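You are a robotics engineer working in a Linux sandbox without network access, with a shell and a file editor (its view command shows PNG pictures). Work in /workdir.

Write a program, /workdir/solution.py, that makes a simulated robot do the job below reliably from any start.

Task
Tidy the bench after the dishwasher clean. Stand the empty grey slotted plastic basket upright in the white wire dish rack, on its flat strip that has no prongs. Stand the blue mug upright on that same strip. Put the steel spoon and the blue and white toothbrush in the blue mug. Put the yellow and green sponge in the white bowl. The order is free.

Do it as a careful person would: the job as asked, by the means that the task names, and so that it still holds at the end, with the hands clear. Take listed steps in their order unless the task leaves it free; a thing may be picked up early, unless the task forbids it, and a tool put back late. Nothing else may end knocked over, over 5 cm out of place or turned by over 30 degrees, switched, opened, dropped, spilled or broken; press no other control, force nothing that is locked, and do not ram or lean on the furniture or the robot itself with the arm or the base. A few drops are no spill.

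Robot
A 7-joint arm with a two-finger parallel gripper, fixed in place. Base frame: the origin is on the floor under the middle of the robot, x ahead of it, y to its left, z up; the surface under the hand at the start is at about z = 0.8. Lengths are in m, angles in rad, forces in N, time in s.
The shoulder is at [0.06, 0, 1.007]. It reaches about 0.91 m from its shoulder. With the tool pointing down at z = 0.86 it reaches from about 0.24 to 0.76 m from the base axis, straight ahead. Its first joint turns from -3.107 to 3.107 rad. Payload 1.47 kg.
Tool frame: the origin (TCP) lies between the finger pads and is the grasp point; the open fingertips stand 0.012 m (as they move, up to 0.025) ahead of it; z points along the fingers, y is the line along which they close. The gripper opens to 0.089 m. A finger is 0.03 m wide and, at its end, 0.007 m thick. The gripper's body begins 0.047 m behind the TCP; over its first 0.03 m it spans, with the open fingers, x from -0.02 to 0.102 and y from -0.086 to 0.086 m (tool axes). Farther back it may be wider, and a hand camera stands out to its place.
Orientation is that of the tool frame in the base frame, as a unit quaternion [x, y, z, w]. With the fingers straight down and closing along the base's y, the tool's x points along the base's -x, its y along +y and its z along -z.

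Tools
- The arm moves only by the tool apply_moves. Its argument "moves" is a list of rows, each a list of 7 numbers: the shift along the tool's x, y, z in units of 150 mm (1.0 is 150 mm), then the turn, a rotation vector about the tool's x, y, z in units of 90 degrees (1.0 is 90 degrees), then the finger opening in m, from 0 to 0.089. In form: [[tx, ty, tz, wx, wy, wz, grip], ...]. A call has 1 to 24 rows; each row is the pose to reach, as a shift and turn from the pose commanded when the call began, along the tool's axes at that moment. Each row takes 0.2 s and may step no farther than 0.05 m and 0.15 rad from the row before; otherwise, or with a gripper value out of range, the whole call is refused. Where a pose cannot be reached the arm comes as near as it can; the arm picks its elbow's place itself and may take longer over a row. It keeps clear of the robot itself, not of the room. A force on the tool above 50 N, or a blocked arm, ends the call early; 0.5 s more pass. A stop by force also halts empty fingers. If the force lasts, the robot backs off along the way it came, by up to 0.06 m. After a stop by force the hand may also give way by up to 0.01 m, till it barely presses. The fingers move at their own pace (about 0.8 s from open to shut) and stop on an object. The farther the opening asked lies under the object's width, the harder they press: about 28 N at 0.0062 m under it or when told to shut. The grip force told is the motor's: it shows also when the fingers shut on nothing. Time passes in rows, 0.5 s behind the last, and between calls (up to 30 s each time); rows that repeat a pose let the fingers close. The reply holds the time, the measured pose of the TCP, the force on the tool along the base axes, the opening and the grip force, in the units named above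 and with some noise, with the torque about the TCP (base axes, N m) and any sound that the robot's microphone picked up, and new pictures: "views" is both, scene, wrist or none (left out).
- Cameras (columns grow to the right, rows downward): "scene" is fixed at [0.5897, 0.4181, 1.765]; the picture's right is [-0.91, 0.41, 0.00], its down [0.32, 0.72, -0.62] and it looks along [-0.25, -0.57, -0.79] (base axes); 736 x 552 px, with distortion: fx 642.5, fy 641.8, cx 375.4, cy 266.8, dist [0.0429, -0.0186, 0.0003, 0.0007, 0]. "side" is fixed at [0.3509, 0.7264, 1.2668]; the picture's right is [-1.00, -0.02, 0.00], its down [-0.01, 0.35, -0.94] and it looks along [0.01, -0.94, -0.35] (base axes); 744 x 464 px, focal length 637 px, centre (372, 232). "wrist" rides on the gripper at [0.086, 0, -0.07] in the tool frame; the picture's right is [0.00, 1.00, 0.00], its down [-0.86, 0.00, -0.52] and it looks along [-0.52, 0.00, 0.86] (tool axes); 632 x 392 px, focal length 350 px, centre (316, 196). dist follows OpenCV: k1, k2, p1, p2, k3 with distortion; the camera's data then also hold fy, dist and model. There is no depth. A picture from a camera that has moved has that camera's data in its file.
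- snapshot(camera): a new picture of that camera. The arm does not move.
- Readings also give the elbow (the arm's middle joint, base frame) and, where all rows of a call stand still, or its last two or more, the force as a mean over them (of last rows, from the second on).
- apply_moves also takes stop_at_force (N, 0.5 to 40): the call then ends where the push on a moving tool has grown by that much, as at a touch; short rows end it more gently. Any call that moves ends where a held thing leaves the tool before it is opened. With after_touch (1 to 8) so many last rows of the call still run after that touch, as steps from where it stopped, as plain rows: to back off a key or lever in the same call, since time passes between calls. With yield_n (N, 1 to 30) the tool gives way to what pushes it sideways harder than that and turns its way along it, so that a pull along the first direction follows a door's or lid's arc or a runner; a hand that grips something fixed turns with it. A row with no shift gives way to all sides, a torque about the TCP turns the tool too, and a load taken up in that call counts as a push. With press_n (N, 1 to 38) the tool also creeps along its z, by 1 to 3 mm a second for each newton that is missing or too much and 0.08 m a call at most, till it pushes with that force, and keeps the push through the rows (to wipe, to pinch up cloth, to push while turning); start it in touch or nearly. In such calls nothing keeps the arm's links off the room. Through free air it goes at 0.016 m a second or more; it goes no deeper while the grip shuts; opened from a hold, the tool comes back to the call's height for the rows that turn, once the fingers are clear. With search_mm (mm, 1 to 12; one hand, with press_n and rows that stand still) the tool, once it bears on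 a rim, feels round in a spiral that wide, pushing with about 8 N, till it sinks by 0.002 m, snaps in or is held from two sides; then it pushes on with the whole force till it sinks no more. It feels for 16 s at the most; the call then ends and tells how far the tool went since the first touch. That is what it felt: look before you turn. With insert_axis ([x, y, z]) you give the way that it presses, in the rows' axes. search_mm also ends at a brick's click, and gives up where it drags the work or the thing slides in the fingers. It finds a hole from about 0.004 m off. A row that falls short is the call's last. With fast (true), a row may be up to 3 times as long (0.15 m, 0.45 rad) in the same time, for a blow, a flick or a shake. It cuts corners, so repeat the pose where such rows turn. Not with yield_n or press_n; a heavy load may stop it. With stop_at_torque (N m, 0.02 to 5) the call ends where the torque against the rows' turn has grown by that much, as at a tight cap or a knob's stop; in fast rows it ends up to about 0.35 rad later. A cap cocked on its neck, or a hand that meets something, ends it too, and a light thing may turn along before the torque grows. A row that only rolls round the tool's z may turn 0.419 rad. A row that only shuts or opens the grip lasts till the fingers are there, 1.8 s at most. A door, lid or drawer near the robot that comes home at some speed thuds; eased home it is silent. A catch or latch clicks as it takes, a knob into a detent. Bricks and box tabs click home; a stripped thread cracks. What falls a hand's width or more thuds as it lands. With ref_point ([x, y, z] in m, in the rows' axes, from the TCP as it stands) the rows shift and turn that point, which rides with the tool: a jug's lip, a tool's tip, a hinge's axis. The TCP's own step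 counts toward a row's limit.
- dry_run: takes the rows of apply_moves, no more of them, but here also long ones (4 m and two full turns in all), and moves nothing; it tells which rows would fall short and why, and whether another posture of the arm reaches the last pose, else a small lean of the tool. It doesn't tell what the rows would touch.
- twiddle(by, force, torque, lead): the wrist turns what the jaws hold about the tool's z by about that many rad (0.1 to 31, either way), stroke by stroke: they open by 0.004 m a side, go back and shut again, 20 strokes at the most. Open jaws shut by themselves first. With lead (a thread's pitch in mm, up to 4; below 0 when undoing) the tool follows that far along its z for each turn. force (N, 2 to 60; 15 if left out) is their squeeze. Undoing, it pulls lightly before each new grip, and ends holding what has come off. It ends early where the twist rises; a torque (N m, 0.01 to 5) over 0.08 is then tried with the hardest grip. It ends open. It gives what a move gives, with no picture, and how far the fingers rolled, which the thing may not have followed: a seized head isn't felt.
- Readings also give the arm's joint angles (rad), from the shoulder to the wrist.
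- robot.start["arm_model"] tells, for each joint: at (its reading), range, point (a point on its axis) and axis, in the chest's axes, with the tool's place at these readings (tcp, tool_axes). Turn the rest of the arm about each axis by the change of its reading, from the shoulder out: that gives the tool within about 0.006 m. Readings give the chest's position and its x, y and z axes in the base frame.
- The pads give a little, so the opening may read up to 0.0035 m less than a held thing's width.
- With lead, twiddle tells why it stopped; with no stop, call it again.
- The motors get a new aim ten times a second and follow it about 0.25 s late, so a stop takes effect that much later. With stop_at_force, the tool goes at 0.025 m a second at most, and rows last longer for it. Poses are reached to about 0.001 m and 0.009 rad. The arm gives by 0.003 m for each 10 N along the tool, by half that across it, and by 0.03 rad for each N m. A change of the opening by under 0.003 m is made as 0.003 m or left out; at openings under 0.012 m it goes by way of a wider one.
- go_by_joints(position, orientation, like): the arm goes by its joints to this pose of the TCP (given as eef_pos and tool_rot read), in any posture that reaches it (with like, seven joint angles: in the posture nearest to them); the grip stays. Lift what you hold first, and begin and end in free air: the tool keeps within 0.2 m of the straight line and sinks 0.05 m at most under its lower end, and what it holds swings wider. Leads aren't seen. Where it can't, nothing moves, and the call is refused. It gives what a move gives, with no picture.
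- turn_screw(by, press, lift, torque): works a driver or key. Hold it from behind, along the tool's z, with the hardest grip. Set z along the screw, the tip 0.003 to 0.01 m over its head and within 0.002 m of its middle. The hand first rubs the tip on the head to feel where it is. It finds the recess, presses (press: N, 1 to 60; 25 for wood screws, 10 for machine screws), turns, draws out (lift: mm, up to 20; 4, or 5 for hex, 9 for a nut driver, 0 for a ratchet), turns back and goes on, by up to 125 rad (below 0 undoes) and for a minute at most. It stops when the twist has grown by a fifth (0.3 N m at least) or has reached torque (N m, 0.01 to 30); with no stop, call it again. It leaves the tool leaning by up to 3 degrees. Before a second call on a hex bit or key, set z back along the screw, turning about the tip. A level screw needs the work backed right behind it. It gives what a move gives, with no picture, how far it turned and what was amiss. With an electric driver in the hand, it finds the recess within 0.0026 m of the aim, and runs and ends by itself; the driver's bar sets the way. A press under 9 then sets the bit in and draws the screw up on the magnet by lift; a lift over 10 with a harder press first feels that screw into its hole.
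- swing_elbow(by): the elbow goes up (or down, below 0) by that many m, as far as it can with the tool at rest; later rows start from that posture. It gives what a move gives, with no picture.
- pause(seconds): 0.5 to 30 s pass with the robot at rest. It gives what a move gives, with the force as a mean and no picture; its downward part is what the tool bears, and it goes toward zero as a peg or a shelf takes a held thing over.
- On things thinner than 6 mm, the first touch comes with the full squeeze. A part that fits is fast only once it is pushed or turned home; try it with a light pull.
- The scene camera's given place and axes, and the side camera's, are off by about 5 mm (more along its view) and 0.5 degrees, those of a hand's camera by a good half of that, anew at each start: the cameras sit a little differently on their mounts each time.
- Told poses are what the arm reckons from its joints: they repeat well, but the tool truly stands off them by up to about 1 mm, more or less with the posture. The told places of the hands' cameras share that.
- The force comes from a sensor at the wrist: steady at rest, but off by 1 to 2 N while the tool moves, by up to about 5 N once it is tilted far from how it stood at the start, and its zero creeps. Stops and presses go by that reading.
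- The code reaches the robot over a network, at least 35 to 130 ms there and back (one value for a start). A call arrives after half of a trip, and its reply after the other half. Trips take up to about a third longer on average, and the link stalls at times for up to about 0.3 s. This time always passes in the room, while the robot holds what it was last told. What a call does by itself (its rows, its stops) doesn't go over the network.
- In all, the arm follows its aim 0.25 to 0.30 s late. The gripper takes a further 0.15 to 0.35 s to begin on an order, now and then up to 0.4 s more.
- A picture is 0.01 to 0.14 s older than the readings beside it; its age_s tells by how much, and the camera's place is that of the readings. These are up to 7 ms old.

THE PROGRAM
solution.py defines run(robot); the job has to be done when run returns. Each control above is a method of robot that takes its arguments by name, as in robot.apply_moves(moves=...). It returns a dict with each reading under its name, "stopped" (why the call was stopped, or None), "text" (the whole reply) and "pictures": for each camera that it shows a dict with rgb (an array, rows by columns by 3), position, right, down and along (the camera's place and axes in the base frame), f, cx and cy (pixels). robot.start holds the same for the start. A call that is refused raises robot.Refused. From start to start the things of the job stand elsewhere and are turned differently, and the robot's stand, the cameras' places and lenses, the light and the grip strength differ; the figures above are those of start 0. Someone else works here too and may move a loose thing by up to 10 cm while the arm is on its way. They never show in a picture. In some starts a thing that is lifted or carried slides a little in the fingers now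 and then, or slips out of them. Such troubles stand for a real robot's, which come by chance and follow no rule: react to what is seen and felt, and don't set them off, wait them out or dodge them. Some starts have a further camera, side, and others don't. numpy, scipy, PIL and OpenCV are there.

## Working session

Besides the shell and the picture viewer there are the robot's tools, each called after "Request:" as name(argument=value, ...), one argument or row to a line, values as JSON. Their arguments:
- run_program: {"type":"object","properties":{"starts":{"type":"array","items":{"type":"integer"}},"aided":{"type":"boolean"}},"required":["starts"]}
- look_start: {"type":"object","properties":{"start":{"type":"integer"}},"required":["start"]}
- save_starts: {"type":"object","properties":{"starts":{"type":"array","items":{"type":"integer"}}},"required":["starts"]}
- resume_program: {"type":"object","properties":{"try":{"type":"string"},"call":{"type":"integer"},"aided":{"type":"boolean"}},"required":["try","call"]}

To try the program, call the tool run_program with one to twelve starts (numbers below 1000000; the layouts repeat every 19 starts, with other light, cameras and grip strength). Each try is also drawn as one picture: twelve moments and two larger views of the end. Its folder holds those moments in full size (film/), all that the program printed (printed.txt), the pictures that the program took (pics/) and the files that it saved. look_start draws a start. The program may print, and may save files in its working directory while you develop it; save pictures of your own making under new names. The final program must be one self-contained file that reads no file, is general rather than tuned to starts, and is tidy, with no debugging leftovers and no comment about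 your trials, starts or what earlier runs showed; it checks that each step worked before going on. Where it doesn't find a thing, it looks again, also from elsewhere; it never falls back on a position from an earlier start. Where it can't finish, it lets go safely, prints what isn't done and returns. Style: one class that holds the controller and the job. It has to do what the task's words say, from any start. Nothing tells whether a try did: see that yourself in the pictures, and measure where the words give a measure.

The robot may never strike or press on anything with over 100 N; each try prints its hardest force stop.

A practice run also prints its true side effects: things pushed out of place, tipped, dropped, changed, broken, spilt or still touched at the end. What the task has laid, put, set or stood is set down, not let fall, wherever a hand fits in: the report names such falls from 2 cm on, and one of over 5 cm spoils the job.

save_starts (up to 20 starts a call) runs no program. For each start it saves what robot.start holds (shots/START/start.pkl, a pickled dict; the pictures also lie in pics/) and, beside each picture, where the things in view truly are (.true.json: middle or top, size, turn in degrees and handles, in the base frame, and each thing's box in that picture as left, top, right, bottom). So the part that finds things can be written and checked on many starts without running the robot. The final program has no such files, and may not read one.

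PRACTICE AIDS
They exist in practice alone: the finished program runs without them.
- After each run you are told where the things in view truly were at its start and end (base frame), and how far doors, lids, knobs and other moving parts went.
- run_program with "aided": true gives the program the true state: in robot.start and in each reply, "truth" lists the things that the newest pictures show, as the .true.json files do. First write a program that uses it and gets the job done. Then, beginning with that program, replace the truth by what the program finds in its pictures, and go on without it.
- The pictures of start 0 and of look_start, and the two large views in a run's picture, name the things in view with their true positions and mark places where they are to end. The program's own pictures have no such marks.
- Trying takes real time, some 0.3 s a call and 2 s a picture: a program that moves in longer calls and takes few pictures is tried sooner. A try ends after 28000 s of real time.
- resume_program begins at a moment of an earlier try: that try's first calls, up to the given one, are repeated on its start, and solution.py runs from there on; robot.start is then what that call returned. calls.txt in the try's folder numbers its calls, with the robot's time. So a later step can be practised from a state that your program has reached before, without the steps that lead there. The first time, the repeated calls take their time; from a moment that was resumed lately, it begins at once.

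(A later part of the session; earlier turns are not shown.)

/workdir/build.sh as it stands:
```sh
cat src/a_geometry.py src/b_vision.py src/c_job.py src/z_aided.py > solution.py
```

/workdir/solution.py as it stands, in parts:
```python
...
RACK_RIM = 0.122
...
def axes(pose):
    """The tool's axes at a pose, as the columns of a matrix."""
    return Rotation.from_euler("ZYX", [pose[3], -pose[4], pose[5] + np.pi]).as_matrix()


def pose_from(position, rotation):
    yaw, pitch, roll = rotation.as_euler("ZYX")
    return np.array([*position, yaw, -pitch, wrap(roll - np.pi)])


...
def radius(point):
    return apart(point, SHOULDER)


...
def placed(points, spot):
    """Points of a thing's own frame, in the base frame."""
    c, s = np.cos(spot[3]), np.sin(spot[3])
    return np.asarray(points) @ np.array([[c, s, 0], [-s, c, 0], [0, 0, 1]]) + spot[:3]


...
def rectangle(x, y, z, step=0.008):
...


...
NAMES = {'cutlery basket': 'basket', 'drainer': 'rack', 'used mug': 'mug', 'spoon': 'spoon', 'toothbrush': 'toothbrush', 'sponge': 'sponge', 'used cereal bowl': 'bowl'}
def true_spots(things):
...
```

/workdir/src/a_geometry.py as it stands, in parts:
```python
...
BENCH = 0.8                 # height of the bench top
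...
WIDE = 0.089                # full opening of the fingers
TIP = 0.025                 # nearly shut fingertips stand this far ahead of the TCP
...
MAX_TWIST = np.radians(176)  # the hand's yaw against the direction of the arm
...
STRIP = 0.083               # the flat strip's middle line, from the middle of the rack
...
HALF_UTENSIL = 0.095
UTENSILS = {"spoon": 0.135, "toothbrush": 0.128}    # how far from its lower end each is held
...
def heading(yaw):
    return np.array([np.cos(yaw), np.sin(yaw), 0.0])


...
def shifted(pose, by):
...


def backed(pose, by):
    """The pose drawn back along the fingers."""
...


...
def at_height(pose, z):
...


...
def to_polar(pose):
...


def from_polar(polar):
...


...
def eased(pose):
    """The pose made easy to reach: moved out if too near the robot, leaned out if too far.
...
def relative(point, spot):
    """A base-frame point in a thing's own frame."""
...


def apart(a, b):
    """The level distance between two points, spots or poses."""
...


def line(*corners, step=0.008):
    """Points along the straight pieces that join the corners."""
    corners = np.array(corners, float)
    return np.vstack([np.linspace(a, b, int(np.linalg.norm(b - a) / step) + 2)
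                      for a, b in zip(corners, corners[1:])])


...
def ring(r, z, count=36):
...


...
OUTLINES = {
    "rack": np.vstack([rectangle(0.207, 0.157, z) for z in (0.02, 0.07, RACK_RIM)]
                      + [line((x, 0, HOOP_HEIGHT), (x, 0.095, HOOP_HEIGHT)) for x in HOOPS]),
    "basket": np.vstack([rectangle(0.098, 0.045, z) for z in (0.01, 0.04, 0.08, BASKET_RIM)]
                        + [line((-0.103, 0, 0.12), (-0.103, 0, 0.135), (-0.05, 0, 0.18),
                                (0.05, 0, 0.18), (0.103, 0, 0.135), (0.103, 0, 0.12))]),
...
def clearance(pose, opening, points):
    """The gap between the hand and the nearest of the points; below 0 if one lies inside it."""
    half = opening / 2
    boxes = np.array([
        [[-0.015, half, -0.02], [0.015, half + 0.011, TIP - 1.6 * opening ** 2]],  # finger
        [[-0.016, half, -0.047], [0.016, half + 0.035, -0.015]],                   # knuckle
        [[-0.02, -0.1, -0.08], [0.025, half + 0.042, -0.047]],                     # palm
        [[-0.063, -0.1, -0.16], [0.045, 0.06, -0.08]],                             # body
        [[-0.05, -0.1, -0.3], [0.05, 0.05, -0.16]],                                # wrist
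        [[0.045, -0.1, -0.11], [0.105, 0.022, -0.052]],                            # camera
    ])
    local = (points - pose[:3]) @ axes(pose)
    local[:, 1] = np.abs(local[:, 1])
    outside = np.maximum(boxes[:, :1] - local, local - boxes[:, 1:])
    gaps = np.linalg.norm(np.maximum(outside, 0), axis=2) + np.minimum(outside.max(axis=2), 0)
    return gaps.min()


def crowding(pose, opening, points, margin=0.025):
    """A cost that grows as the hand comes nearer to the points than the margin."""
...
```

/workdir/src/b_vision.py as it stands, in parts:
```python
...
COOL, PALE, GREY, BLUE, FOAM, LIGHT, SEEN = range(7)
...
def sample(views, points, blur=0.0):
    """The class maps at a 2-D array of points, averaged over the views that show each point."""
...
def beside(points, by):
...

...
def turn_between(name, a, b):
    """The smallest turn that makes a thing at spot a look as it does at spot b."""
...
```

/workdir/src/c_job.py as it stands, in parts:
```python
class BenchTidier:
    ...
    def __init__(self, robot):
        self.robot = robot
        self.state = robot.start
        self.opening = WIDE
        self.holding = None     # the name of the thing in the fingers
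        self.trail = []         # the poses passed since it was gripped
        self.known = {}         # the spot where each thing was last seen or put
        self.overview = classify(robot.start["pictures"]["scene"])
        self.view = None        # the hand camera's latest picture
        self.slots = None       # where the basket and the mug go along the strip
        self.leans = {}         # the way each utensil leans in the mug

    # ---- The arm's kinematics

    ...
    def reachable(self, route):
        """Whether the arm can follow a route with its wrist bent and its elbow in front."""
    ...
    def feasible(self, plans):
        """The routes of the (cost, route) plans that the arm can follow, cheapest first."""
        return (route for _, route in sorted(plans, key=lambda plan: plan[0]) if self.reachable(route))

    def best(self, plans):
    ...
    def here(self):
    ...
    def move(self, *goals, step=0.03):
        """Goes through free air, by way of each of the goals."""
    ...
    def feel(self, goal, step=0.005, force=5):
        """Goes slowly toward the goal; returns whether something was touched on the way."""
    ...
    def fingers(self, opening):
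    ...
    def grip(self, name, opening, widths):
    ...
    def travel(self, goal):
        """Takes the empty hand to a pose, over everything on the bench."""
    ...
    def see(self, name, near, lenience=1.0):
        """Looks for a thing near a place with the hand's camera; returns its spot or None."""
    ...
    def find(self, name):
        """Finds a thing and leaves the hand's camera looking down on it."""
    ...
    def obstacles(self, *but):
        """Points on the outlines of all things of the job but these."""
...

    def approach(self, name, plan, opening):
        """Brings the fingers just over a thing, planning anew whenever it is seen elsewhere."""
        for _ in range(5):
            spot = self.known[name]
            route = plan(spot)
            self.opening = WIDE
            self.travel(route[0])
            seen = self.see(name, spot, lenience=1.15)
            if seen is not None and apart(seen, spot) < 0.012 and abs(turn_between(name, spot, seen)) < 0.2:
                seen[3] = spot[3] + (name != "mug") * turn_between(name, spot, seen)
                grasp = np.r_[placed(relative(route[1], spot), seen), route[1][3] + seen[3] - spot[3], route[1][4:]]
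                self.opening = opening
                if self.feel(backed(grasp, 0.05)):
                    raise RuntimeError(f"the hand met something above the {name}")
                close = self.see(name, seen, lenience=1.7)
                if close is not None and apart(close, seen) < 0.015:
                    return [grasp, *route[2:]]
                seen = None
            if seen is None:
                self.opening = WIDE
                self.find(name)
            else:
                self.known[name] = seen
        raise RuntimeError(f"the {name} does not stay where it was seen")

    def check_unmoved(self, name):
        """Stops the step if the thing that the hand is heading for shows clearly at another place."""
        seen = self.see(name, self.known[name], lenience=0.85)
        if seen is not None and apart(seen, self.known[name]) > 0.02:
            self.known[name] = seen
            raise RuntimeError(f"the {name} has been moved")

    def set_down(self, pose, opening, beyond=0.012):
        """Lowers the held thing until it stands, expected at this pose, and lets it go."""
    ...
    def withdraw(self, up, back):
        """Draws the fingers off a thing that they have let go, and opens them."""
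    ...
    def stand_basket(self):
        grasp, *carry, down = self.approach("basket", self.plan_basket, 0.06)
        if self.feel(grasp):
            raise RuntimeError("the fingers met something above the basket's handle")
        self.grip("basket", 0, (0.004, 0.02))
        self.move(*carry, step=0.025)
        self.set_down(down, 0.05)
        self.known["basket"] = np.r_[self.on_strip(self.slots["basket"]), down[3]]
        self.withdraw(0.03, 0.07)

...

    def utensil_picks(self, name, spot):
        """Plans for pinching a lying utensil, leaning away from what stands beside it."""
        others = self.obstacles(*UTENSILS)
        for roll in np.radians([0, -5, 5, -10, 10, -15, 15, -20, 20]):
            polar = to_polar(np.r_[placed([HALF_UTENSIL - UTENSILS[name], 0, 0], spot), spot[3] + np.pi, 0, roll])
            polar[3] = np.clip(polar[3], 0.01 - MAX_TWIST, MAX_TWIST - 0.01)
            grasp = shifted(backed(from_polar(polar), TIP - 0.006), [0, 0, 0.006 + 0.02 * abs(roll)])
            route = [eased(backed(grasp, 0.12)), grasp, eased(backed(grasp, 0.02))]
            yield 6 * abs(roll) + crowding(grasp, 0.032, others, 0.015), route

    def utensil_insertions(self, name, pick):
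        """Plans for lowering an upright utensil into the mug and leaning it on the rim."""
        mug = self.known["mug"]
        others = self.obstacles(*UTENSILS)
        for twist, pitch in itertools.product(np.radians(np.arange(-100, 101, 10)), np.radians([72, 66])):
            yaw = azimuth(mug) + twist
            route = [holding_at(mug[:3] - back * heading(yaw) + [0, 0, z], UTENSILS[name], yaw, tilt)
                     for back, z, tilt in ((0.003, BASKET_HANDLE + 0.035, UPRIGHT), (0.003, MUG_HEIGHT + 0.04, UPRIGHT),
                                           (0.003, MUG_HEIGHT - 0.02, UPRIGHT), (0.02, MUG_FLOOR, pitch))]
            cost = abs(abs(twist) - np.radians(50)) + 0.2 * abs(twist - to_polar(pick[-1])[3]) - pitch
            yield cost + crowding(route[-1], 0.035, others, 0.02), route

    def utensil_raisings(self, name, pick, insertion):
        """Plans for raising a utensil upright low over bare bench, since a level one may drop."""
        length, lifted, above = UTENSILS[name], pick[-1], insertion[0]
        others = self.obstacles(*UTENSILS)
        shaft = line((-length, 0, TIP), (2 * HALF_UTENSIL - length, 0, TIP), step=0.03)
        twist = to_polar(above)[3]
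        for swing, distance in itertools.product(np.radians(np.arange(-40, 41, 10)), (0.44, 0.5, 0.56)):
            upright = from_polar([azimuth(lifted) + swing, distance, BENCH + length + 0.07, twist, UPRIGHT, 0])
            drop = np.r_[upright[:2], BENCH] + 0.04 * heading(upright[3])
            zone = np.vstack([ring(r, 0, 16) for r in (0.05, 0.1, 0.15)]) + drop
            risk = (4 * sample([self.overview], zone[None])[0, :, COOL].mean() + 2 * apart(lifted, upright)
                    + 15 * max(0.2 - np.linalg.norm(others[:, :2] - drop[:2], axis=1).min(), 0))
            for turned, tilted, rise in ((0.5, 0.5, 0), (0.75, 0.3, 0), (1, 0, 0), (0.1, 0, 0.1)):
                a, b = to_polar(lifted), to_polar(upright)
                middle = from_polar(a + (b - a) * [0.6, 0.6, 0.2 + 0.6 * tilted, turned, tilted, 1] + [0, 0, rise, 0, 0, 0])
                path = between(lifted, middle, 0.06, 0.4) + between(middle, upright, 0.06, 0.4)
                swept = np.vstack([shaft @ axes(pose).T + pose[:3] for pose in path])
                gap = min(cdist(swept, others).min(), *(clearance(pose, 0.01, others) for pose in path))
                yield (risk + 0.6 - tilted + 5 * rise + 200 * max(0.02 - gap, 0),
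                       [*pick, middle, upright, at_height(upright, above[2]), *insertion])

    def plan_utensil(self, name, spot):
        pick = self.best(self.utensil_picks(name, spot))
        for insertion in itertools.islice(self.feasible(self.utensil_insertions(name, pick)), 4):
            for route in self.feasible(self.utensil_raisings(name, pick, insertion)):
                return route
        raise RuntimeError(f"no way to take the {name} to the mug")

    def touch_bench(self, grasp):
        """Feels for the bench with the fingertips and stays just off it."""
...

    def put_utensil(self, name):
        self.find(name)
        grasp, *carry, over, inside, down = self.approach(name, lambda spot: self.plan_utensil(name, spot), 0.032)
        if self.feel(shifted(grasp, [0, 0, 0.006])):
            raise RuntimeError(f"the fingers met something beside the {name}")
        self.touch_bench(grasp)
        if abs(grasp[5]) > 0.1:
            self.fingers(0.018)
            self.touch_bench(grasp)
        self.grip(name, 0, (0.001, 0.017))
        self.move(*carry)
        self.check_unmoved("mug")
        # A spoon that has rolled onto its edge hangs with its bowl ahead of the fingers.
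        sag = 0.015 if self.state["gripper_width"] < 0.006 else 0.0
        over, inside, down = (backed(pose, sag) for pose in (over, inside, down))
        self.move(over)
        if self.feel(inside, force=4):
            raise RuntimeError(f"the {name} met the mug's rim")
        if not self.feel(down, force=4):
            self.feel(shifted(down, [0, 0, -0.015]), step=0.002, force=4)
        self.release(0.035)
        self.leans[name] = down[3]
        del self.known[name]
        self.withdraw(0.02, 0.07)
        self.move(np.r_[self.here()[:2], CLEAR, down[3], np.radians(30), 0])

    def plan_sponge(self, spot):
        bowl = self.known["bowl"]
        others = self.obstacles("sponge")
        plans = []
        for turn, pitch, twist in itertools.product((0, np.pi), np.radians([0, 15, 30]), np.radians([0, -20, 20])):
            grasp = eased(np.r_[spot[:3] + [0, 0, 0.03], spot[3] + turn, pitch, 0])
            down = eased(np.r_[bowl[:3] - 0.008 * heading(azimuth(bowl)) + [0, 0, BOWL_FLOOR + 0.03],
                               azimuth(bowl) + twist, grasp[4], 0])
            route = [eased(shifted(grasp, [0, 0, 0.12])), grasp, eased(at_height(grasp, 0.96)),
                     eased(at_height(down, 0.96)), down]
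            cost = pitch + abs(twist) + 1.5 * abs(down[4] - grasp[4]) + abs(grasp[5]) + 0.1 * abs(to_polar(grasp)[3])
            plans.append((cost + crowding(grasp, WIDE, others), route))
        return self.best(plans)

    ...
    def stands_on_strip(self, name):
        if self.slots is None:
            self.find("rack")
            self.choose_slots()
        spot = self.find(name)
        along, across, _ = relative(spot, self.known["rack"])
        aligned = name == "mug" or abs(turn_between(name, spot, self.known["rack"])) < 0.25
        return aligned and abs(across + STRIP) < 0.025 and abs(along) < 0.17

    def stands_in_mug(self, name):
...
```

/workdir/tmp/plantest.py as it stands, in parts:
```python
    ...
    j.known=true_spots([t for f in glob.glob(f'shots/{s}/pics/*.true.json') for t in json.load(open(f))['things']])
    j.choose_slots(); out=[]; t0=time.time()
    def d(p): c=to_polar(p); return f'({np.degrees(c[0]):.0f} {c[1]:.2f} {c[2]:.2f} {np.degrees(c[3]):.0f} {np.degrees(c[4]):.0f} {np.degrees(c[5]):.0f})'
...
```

```bash
cd /workdir && python3 - <<'E'
import sys,glob,json,pickle
sys.path.insert(0,'/workdir')
from solution import *
np.set_printoptions(precision=3,suppress=True,linewidth=200)
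st,log=pickle.load(open('runs/007_start13/log.pkl','rb'))
rack=true_spots(st['truth'])['rack']
for i,(n,k,r) in enumerate(log):
    if r.get('stopped') and 'force' in r['stopped'] and i>125 and i<200:
        P=pose_from(r['eef_pos'],Rotation.from_quat(r['tool_rot']))
        pts=placed(rectangle(.207,.157,RACK_RIM,.002),rack); loc=(pts-P[:3])@axes(P); loc=loc[np.abs(loc[:,1])<.03]; loc=loc[np.abs(loc[:,0])<.2]
        print(i+1,P,loc[[0,len(loc)//2,-1]].ravel() if len(loc) else None,r['wrist_force'])
for s in range(19):
    things={t['name']:t for f in glob.glob(f'shots/{s}/pics/*.true.json') for t in json.load(open(f))['things']}
    T=true_spots(things.values())
    print(s,' '.join(f"{n[:3]}({p[0]:.2f},{p[1]:.2f})" for n,p in T.items()),'|',' '.join(f"{n.split()[0][:4]}({t['centre'][0]:.2f},{t['centre'][1]:.2f},{t['foot_top_z'][1]-.8:.2f})" for n,t in things.items() if n not in NAMES and 'foot_top_z' in t and 'lid' not in n and .83<t['foot_top_z'][1] and t['foot_top_z'][0]<.85 and radius(np.array(t['centre']))<.8))
E
```

```text
145 [ 0.605  0.256  0.851 -0.311  0.004  0.003] [ 0.089 -0.029 -0.071  0.074  0.001 -0.071  0.059  0.029 -0.071] [0.5, -1.0, 1.6]
169 [ 0.605  0.255  0.85  -0.317  0.01   0.002] [ 0.088 -0.029 -0.071  0.073  0.001 -0.071  0.059  0.03  -0.071] [-0.2, -0.8, 1.3]
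193 [ 0.604  0.256  0.852 -0.317  0.004  0.001] [ 0.09  -0.029 -0.07   0.075  0.001 -0.07   0.06   0.029 -0.07 ] [1.1, -1.2, 0.8]
0 bas(0.53,-0.20) rac(0.49,-0.57) mug(0.34,0.13) spo(0.37,-0.27) too(0.31,-0.17) spo(0.56,-0.04) bow(0.72,-0.07) | 
1 bas(0.59,0.30) rac(0.82,0.01) mug(0.22,0.34) spo(0.52,0.14) too(0.39,0.18) spo(0.53,0.52) bow(0.73,0.47) | 
2 bas(0.62,0.34) rac(0.86,0.05) mug(0.26,0.44) spo(0.56,0.18) too(0.45,0.20) spo(0.58,0.45) bow(0.76,0.47) | 
3 bas(0.55,0.34) rac(0.78,0.05) mug(0.20,0.46) spo(0.48,0.18) too(0.38,0.39) spo(0.55,0.56) bow(0.69,0.47) | 
4 bas(0.53,-0.30) rac(0.49,-0.67) mug(0.32,-0.02) spo(0.37,-0.37) too(0.29,-0.19) spo(0.59,-0.18) bow(0.74,-0.23) | 
5 bas(0.53,-0.25) rac(0.49,-0.62) mug(0.40,0.10) spo(0.37,-0.32) too(0.32,-0.23) spo(0.53,-0.12) bow(0.72,-0.26) | 
6 bas(0.59,0.30) rac(0.82,0.01) mug(0.33,0.34) spo(0.52,0.14) too(0.42,0.13) spo(0.50,0.34) bow(0.76,0.42) | 
7 bas(0.55,0.27) rac(0.78,-0.02) mug(0.14,0.40) spo(0.48,0.11) too(0.36,0.15) spo(0.55,0.48) bow(0.69,0.40) | 
8 bas(0.53,-0.20) rac(0.49,-0.57) mug(0.48,-0.05) spo(0.37,-0.27) too(0.30,-0.09) spo(0.61,-0.07) bow(0.74,-0.22) | 
9 bas(0.55,0.34) rac(0.78,0.05) mug(0.30,0.23) spo(0.48,0.18) too(0.40,0.09) spo(0.44,0.49) bow(0.67,0.51) | 
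10 bas(0.62,0.27) rac(0.86,-0.02) mug(0.36,0.31) spo(0.56,0.11) too(0.35,0.14) spo(0.54,0.39) bow(0.75,0.44) | 
11 bas(0.62,0.27) rac(0.86,-0.02) mug(0.42,0.16) spo(0.56,0.11) too(0.40,0.37) spo(0.60,0.47) bow(0.76,0.40) | meas(0.40,0.55,0.05)
12 bas(0.54,-0.26) rac(0.49,-0.62) mug(0.40,-0.09) spo(0.37,-0.32) too(0.37,-0.23) spo(0.66,-0.06) bow(0.72,-0.26) | meas(0.57,0.11,0.05)
13 bas(0.59,0.37) rac(0.82,0.08) mug(0.39,0.41) spo(0.52,0.21) too(0.34,0.30) spo(0.54,0.53) bow(0.73,0.50) | 
14 bas(0.62,0.20) rac(0.86,-0.09) mug(0.44,0.28) spo(0.56,0.04) too(0.44,0.13) spo(0.64,0.47) bow(0.76,0.33) | 
15 bas(0.58,0.15) rac(0.55,-0.22) mug(0.44,0.43) spo(0.42,0.08) too(0.29,0.21) spo(0.56,0.33) bow(0.77,0.14) | dish(0.55,-0.22,0.12)
16 bas(0.53,-0.20) rac(0.49,-0.57) mug(0.37,0.02) spo(0.37,-0.27) too(0.26,-0.09) spo(0.74,0.00) bow(0.72,-0.21) | 
17 bas(0.53,-0.15) rac(0.49,-0.52) mug(0.30,-0.03) spo(0.37,-0.22) too(0.30,-0.15) spo(0.63,0.04) bow(0.72,-0.16) | 
18 bas(0.53,-0.25) rac(0.49,-0.62) mug(0.34,0.02) spo(0.37,-0.32) too(0.29,-0.12) spo(0.58,-0.07) bow(0.72,-0.26) | 
```

```bash
cd /workdir && grep -n -B7 "TROUBLE" runs/007_start15/debug.txt | cut -c1-150; grep -h -A1 "feel None False" runs/00[67]*/debug.txt | grep match | awk '{print $4, $6, $(NF-2), $(NF-1)}' | sort | awk '{a[$1]=a[$1]" "$2"/"$3} END{for(k in a) print k, a[k]}' | sed 's/mm//g' | cut -c1-700
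```

```text
13-[23 t=47] feel None False [-0.001  0.    -0.   ] [0.1, -0.1, -0.2] 0.0599
14-[24 t=47] match basket 0.13 0.63 [0.593 0.144 0.8   3.063] err 15mm 0deg z=1.02
15-[27 t=54] match basket 0.13 0.91 [0.571 0.148 0.8   3.067] err 8mm 1deg z=1.10
16-[30 t=60] match basket 0.13 0.70 [0.578 0.15  0.8   3.049] err 2mm -0deg z=1.09
17-[31 t=64] feel None False [-0.    -0.001 -0.001] [0.2, 0.3, -0.6] 0.0599
18-[32 t=64] match basket 0.13 0.63 [0.593 0.144 0.8   3.067] err 14mm 1deg z=1.02
19-[35 t=70] match basket 0.13 0.91 [0.572 0.148 0.8   3.063] err 7mm 0deg z=1.10
20:[35 t=70] TROUBLE the basket does not stay where it was seen | None [ 0.534  0.137  1.101  0.285  0.542 -0.   ]
basket  0.62/15 0.63/14 0.63/15 0.73/10 0.77/3 0.77/7 0.84/8 0.85/5 0.88/4 1.02/3
sponge  0.90/12 0.90/13 0.93/10 0.94/6 0.94/6 0.94/6 0.94/6 0.94/6 0.94/7 0.94/7 0.94/7 0.94/8 0.95/7 0.95/7 0.98/5 1.00/1 1.00/4
spoon  0.07/100 0.07/100 0.07/95 0.07/99 0.08/100 0.08/91 0.08/92 0.08/93 0.08/96 0.08/96 0.08/97 0.08/97 0.09/96 0.09/96 0.09/97 0.10/105 0.10/106 0.10/85 0.10/95 0.10/96 0.11/104 0.11/111 0.11/67 0.12/105 0.12/86 0.13/105 0.13/92 0.14/81 0.14/92 0.15/86 0.16/87 0.17/106 0.17/81 0.18/104 0.18/82 0.18/87 0.19/107 0.19/80 0.19/81 0.19/81 0.19/87 0.21/78 0.21/82 0.24/118 0.25/134 0.25/6 0.28/68 0.28/7 0.30/5 0.30/6 0.31/7 0.32/6 0.32/6 0.32/7 0.32/7 0.32/7 0.32/7 0.33/6 0.34/6 0.38/7 0.39/7 0.40/7 0.42/7 0.42/8 0.43/7 0.44/6 0.44/6 0.46/6 0.48/7 0.93/3 0.94/10 0.94/11 0.94/12 0.95/8 0.96/2 0.96/5 0.96/9 0.96/9
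toothbrush  0.96/3 0.98/2 0.98/3 0.98/9 1.01/3 1.01/7 1.03/3 1.04/1 1.04/3 1.05/7
mug  0.49/9 0.54/2 0.61/4 0.61/5 0.65/3 0.72/4 0.75/2 0.85/3
```

```bash
cd /workdir && cp -r src src_007 && python3 - <<'E'
import re
p='src/c_job.py'; s=open(p).read()
def rep(a,b,n=1):
    global s
    assert s.count(a)>=1,(a,s.count(a))
    s=s.replace(a,b) if n==0 else s.replace(a,b,n)
rep('''        self.leans = {}         # the way each utensil leans in the mug
''','''        self.leans = {}         # the way each utensil leans in the mug
        self.blocked = []       # grasp poses that something stood in the way of
''')
rep('''        return (route for _, route in sorted(plans, key=lambda plan: plan[0]) if self.reachable(route))
''','''        def cost(plan):
            return plan[0] + 4 * sum(alike(plan[1][1], pose) for pose in self.blocked)
        return (route for _, route in sorted(plans, key=cost) if self.reachable(route))
''')
a=s.index('    def approach(self'); b=s.index('    def check_unmoved')
s=s[:a]+'''    def still_at(self, name, spot, lenience):
        """Looks again from nearer by; returns the better spot, or None if the thing seems moved."""
        seen = self.see(name, spot, lenience)
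        if seen is None or apart(seen, spot) > 0.02:
            return None
        turn = 0 if name == "mug" else turn_between(name, spot, seen)
        return np.r_[seen[:3], spot[3] + turn] if abs(turn) < 0.25 else None

    def approach(self, name, plan, opening, short=0.0):
        """Brings the open fingers round a thing, to so far short of the grasp; returns the route on."""
        steady = False
        for _ in range(4):
            spot = self.known[name]
            hover, grasp, *rest = plan(spot)
            self.opening = WIDE
            self.travel(hover)
            seen = self.still_at(name, spot, lenience=1.15)
            if seen is not None:
                grasp = np.r_[placed(relative(grasp, spot), seen), grasp[3] + seen[3] - spot[3], grasp[4:]]
            if steady or seen is not None:
                self.opening = opening
                self.reach_in(name, grasp, backed(grasp, 0.05))
                if steady or self.still_at(name, seen, lenience=1.7) is not None:
                    self.reach_in(name, grasp, shifted(grasp, [0, 0, short]))
                    return [grasp, *rest]
                self.move(hover)
            self.opening = WIDE
            steady = apart(self.find(name), spot) < 0.008
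        raise RuntimeError(f"the {name} does not stay where it was seen")

    def reach_in(self, name, grasp, pose):
        if self.feel(pose):
            self.blocked.append(grasp)
            raise RuntimeError(f"the hand met something on its way to the {name}")

'''+s[b:]
rep('''        if self.feel(grasp):
            raise RuntimeError("the fingers met something above the basket's handle")
''','')
rep('''        if self.feel(grasp):
            raise RuntimeError("the fingers met something above the mug's wall")
''','')
rep('''        if self.feel(grasp):
            raise RuntimeError("the fingers met something beside the sponge")
''','')
a=s.index('    def utensil_picks'); b=s.index('    def utensil_insertions')
s=s[:a]+'''    def utensil_picks(self, spot, ways):
        """Plans for pinching a lying utensil in any of the (along, turn, pitch, roll) ways."""
        others = self.obstacles(*UTENSILS)
        for along, turn, pitch, roll in ways:
            polar = to_polar(np.r_[placed([along, 0, 0], spot), spot[3] + turn, pitch, roll])
            polar[3] = np.clip(polar[3], 0.01 - MAX_TWIST, MAX_TWIST - 0.01)
            grasp = shifted(backed(from_polar(polar), TIP - 0.006), [0, 0, 0.006 + 0.02 * abs(roll) + 0.015 * pitch])
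            if min(clearance(backed(grasp, by), 0.032, others) for by in (0, 0.04)) > 0:
                route = [eased(backed(grasp, 0.12)), grasp, eased(backed(grasp, 0.02))]
                yield 6 * abs(roll) + 2 * pitch + crowding(grasp, 0.032, others, 0.015), route

    def upright_pick(self, name, spot):
        """The pick after which a utensil can be stood in the mug, or None if it is hemmed in."""
        ways = itertools.product([HALF_UTENSIL - UTENSILS[name]], [np.pi], [0], np.radians(np.arange(-20, 21, 5)))
        return next(self.feasible(self.utensil_picks(spot, ways)), None)

    def clutter(self, point):
        """A cost for a place that is not in the middle of bare bench."""
        zone = np.vstack([ring(r, 0, 16) for r in (0.05, 0.1, 0.15)]) + [*point[:2], BENCH]
        nearest = np.linalg.norm(self.obstacles(*UTENSILS)[:, :2] - point[:2], axis=1).min()
        return 4 * sample([self.overview], zone[None])[0, :, COOL].mean() + 15 * max(0.2 - nearest, 0)

    def plan_shift(self, name, spot):
        """A way to pinch a hemmed-in utensil anywhere along it and lay it on free bench."""
        ways = itertools.product((0, -0.03, 0.025, -0.07), (0, np.pi), np.radians([0, 20, 40]),
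                                 np.radians(np.arange(-36, 37, 12)))
        others = self.obstacles(*UTENSILS)
        for hover, grasp, _ in itertools.islice(self.feasible(self.utensil_picks(spot, ways)), 4):
            plans = []
            for distance, yaw in itertools.product((0.07, 0.12, 0.17), np.radians(np.arange(0, 360, 30))):
                way = distance * heading(yaw)
                shaft = placed(OUTLINES[name], spot)
                gap = min(min(cdist(shaft + k * way, others).min(), clearance(shifted(grasp, k * way), 0.02, others))
                          for k in (0.25, 0.5, 0.75, 1))
                route = [hover, grasp, shifted(grasp, [0, 0, 0.008]), shifted(grasp, way + [0, 0, 0.008])]
                plans.append((self.clutter(spot[:3] + way) + 4 * distance + 300 * max(0.02 - gap, 0), route))
            for route in self.feasible(plans):
                if self.upright_pick(name, spot + np.r_[route[3][:3] - route[2][:3], 0]) is not None:
                    return route
        raise RuntimeError(f"the {name} lies where the fingers cannot get at it")

'''+s[b:]
rep('''            drop = np.r_[upright[:2], BENCH] + 0.04 * heading(upright[3])
            zone = np.vstack([ring(r, 0, 16) for r in (0.05, 0.1, 0.15)]) + drop
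            risk = (4 * sample([self.overview], zone[None])[0, :, COOL].mean() + 2 * apart(lifted, upright)
                    + 15 * max(0.2 - np.linalg.norm(others[:, :2] - drop[:2], axis=1).min(), 0))
''','''            risk = self.clutter(upright[:3] + 0.04 * heading(upright[3])) + 2 * apart(lifted, upright)
''')
rep('''        pick = self.best(self.utensil_picks(name, spot))
        for insertion in''','''        pick = self.upright_pick(name, spot)
        if pick is None:
            raise RuntimeError(f"the {name} is hemmed in")
        for insertion in''')
rep('''    def put_utensil(self, name):
        self.find(name)
        grasp, *carry, over, inside, down = self.approach(name, lambda spot: self.plan_utensil(name, spot), 0.032)
        if self.feel(shifted(grasp, [0, 0, 0.006])):
            raise RuntimeError(f"the fingers met something beside the {name}")
        self.touch_bench(grasp)
        if abs(grasp[5]) > 0.1:
            self.fingers(0.018)
            self.touch_bench(grasp)
        self.grip(name, 0, (0.001, 0.017))
        self.move(*carry)
''','''    def pinch_utensil(self, name, plan):
        """Takes a utensil off the bench by its plan; returns the rest of the route."""
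        grasp, *rest = self.approach(name, lambda spot: plan(name, spot), 0.032, short=0.006)
        self.touch_bench(grasp)
        if abs(grasp[5]) > 0.1:
            self.fingers(0.018)
            self.touch_bench(grasp)
        self.grip(name, 0, (0.001, 0.017))
        return rest

    def shift_utensil(self, name):
        lifted, moved = self.pinch_utensil(name, self.plan_shift)
        pose = self.here()
        way = moved[:3] - lifted[:3]
        self.move(shifted(pose, [0, 0, 0.008]))
        self.feel(shifted(pose, way + [0, 0, 0.008]))
        self.set_down(at_height(self.here(), pose[2]), 0.032, beyond=0.002)
        self.known[name] = self.known[name] + np.r_[self.here()[:2] - pose[:2], 0, 0]
        self.withdraw(0.02, 0.07)

    def put_utensil(self, name):
        if self.upright_pick(name, self.find(name)) is None:
            self.shift_utensil(name)
            self.find(name)
        *carry, over, inside, down = self.pinch_utensil(name, self.plan_utensil)
        self.move(*carry)
''')
rep('''            cost = pitch + abs(twist) + 1.5 * abs(down[4] - grasp[4]) + abs(grasp[5]) + 0.1 * abs(to_polar(grasp)[3])
            plans.append((cost + crowding(grasp, WIDE, others), route))''','''            cost = pitch + abs(twist) + 1.5 * abs(down[4] - grasp[4]) + abs(grasp[5]) + 0.1 * abs(to_polar(grasp)[3])
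            plans.append((cost + crowding(grasp, WIDE, others) + self.overhang(grasp), route))''')
rep('''    def still_at(''','''    def overhang(self, pose):
        """A cost for a pose that may bring the hand's camera down on something unknown."""
        camera = line((0.06, 0, -0.06), (0.11, 0, -0.06), step=0.01)
        points = beside(camera, [0, 0.025, 0]) @ axes(pose).T + pose[:3]
        taken = np.minimum(*(sample([view], points[None])[0, :, COOL] for view in (self.view, self.overview)))
        return 3 * taken.mean()

    def still_at(''')
rep('''        return aligned and abs(across + STRIP) < 0.025 and abs(along) < 0.17
''','''        return aligned and abs(across + STRIP) < 0.025 and abs(along - self.slots[name]) < 0.035
''')
open(p,'w').write(s)
p='src/a_geometry.py'; s=open(p).read()
rep('''[[0.045, -0.1, -0.11], [0.105, 0.022, -0.052]],''','''[[0.045, -0.1, -0.11], [0.105, 0.022, -0.058]],''')
rep('''def line(*corners''','''def alike(a, b):
    """Whether two poses are much the same."""
    return np.linalg.norm(a[:3] - b[:3]) < 0.025 and np.abs(axes(a) - axes(b)).max() < 0.15


def line(*corners''')
open(p,'w').write(s)
E
sed -i 's/    j.choose_slots(); out/    j.view=j.overview; j.choose_slots(); out/' tmp/plantest.py; sh build.sh; python3 tmp/plantest.py | cut -c1-260
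```

```text
0 mug 20 spoon (-44 0.38 0.83 -140 0 0)(-20 0.41 0.93 -95 40 0)(-4 0.44 1.01 -50 80 0)>-50,17 tooth (-34 0.34 0.83 7 0 0)(-16 0.40 0.88 -50 0 0)(-4 0.44 1.00 -50 80 0)>-50,17 2.3s
1 mug 20 spoon (15 0.45 0.83 -154 0 0)(39 0.48 0.93 -102 40 0)(55 0.50 1.01 -50 80 0)>-50,26 tooth (25 0.39 0.83 -69 0 0)(43 0.45 0.92 -59 40 0)(55 0.50 1.00 -50 80 0)>-50,20 2.5s
2 mug 19 spoon (18 0.49 0.83 -157 0 0)(36 0.50 0.93 -104 40 0)(48 0.50 1.01 -50 80 0)>-50,26 tooth (30 0.47 0.83 41 0 0)(42 0.52 0.90 -27 24 0)(50 0.56 1.00 -50 80 0)>-50,20 2.8s
3 mug 20 spoon (21 0.42 0.83 -160 0 0)(39 0.43 0.93 -105 40 0)(51 0.44 1.01 -50 80 0)>-50,25 tooth (52 0.53 0.83 15 0 0)(58 0.51 0.90 -34 24 0)(62 0.50 1.00 -50 80 0)>-50,20 2.5s
4 mug 20 spoon (-53 0.45 0.83 -131 0 0)(-29 0.44 0.93 -85 40 0)(-13 0.44 1.01 -40 80 0)>-40,22 tooth (-35 0.32 0.83 46 0 0)(-11 0.43 0.88 -40 0 0)(5 0.50 1.00 -40 80 0)>-40,20 2.7s
5 mug 20 spoon (-49 0.41 0.83 -135 0 0)(-25 0.43 0.93 -87 40 0)(-9 0.44 1.01 -40 80 0)>-40,25 tooth (-36 0.36 0.83 55 0 0)(-12 0.48 0.88 -40 0 0)(4 0.56 1.00 -40 80 0)>-40,20 2.5s
6 mug 20 spoon (15 0.45 0.83 -154 0 0)(39 0.51 0.93 -102 40 0)(55 0.56 1.01 -50 80 0)>-50,26 tooth (23 0.41 0.83 38 0 0)(41 0.50 0.90 -28 24 0)(53 0.56 1.00 -50 80 0)>-50,20 2.6s
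7 mug 20 spoon (12 0.40 0.83 -151 0 0)(36 0.42 0.93 -100 40 0)(52 0.44 1.01 -50 80 0)>-50,26 tooth (25 0.30 0.83 -164 0 0)(43 0.38 0.92 -107 40 0)(55 0.44 1.00 -50 80 0)>-50,20 2.5s
8 mug 20 spoon (-44 0.38 0.83 -140 0 0)(-20 0.41 0.93 -95 40 0)(-4 0.44 1.01 -50 80 0)>-50,17 tooth (-14 0.25 0.83 101 0 0)(-2 0.44 0.88 -50 0 0)(6 0.56 1.00 -50 80 0)>-50,17 2.7s
9 mug 19 spoon (21 0.42 0.83 -160 0 0)(45 0.47 0.93 -105 40 0)(61 0.50 1.01 -50 80 0)>-50,25 tooth (10 0.37 0.83 -51 0 0)(34 0.41 0.92 -51 40 0)(50 0.44 1.00 -50 80 0)>-50,20 2.4s
10 mug 20 spoon (10 0.47 0.83 -149 0 0)(22 0.45 0.93 -100 40 0)(30 0.44 1.01 -50 80 0)>-50,26 tooth (30 0.32 0.83 104 0 0)(48 0.43 0.88 -50 0 0)(60 0.50 1.00 -50 80 0)>-50,20 3.1s
11 mug 20 spoon (10 0.47 0.83 -149 0 0)(34 0.52 0.93 -100 40 0)(50 0.56 1.01 -50 80 0)>-50,26 tooth (51 0.51 0.83 82 0 0)(57 0.54 0.90 -17 24 0)(61 0.56 1.00 -50 80 0)>-50,20 2.9s
12 mug 19 spoon (-50 0.42 0.83 -130 0 0)(-26 0.43 0.93 -85 40 0)(-10 0.44 1.01 -40 80 0)>-40,25 tooth (-34 0.41 0.83 35 0 0)(-10 0.50 0.90 -21 24 0)(6 0.56 1.00 -40 80 0)>-40,20 2.5s
13 mug 20 spoon (24 0.47 0.83 -163 0 0)(36 0.45 0.93 -106 40 0)(44 0.44 1.01 -50 80 0)>-50,22 tooth (42 0.40 0.83 -89 0 0)(54 0.50 0.92 -70 40 0)(62 0.56 1.00 -50 80 0)>-50,20 2.6s
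14 mug 19 spoon (1 0.46 0.83 -140 0 0)(25 0.45 0.93 -95 40 0)(41 0.44 1.01 -50 80 0)>-50,19 tooth (21 0.43 0.83 24 0 0)(33 0.44 0.90 -32 24 0)(41 0.44 1.00 -50 80 0)>-50,19 2.6s
15 mug 30 spoon (15 0.33 0.83 161 0 0)(27 0.40 0.93 100 40 0)(35 0.44 1.01 40 80 0)>40,17 tooth (37 0.29 0.83 -123 0 0)(37 0.45 0.88 40 0 0)(37 0.56 1.00 40 80 0)>40,17 2.9s
16 mug 20 spoon (-44 0.38 0.83 -140 0 0)(-20 0.41 0.93 -95 40 0)(-4 0.44 1.01 -50 80 0)>-50,17 tooth (-34 0.23 0.83 -74 0 0)(-10 0.39 0.92 -62 40 0)(6 0.50 1.00 -50 80 0)>-50,17 2.3s
17 mug 20 spoon (-38 0.34 0.83 -146 0 0)(-14 0.40 0.93 -98 40 0)(2 0.44 1.01 -50 80 0)>-50,21 tooth (-31 0.31 0.83 22 0 0)(-7 0.42 0.88 -50 0 0)(9 0.50 1.00 -50 80 0)>-50,20 2.3s
18 mug 19 spoon (-49 0.41 0.83 -135 0 0)(-25 0.43 0.93 -87 40 0)(-9 0.44 1.01 -40 80 0)>-40,25 tooth (-24 0.28 0.83 38 0 0)(-6 0.41 0.88 -40 0 0)(6 0.50 1.00 -40 80 0)>-40,20 2.5s
```

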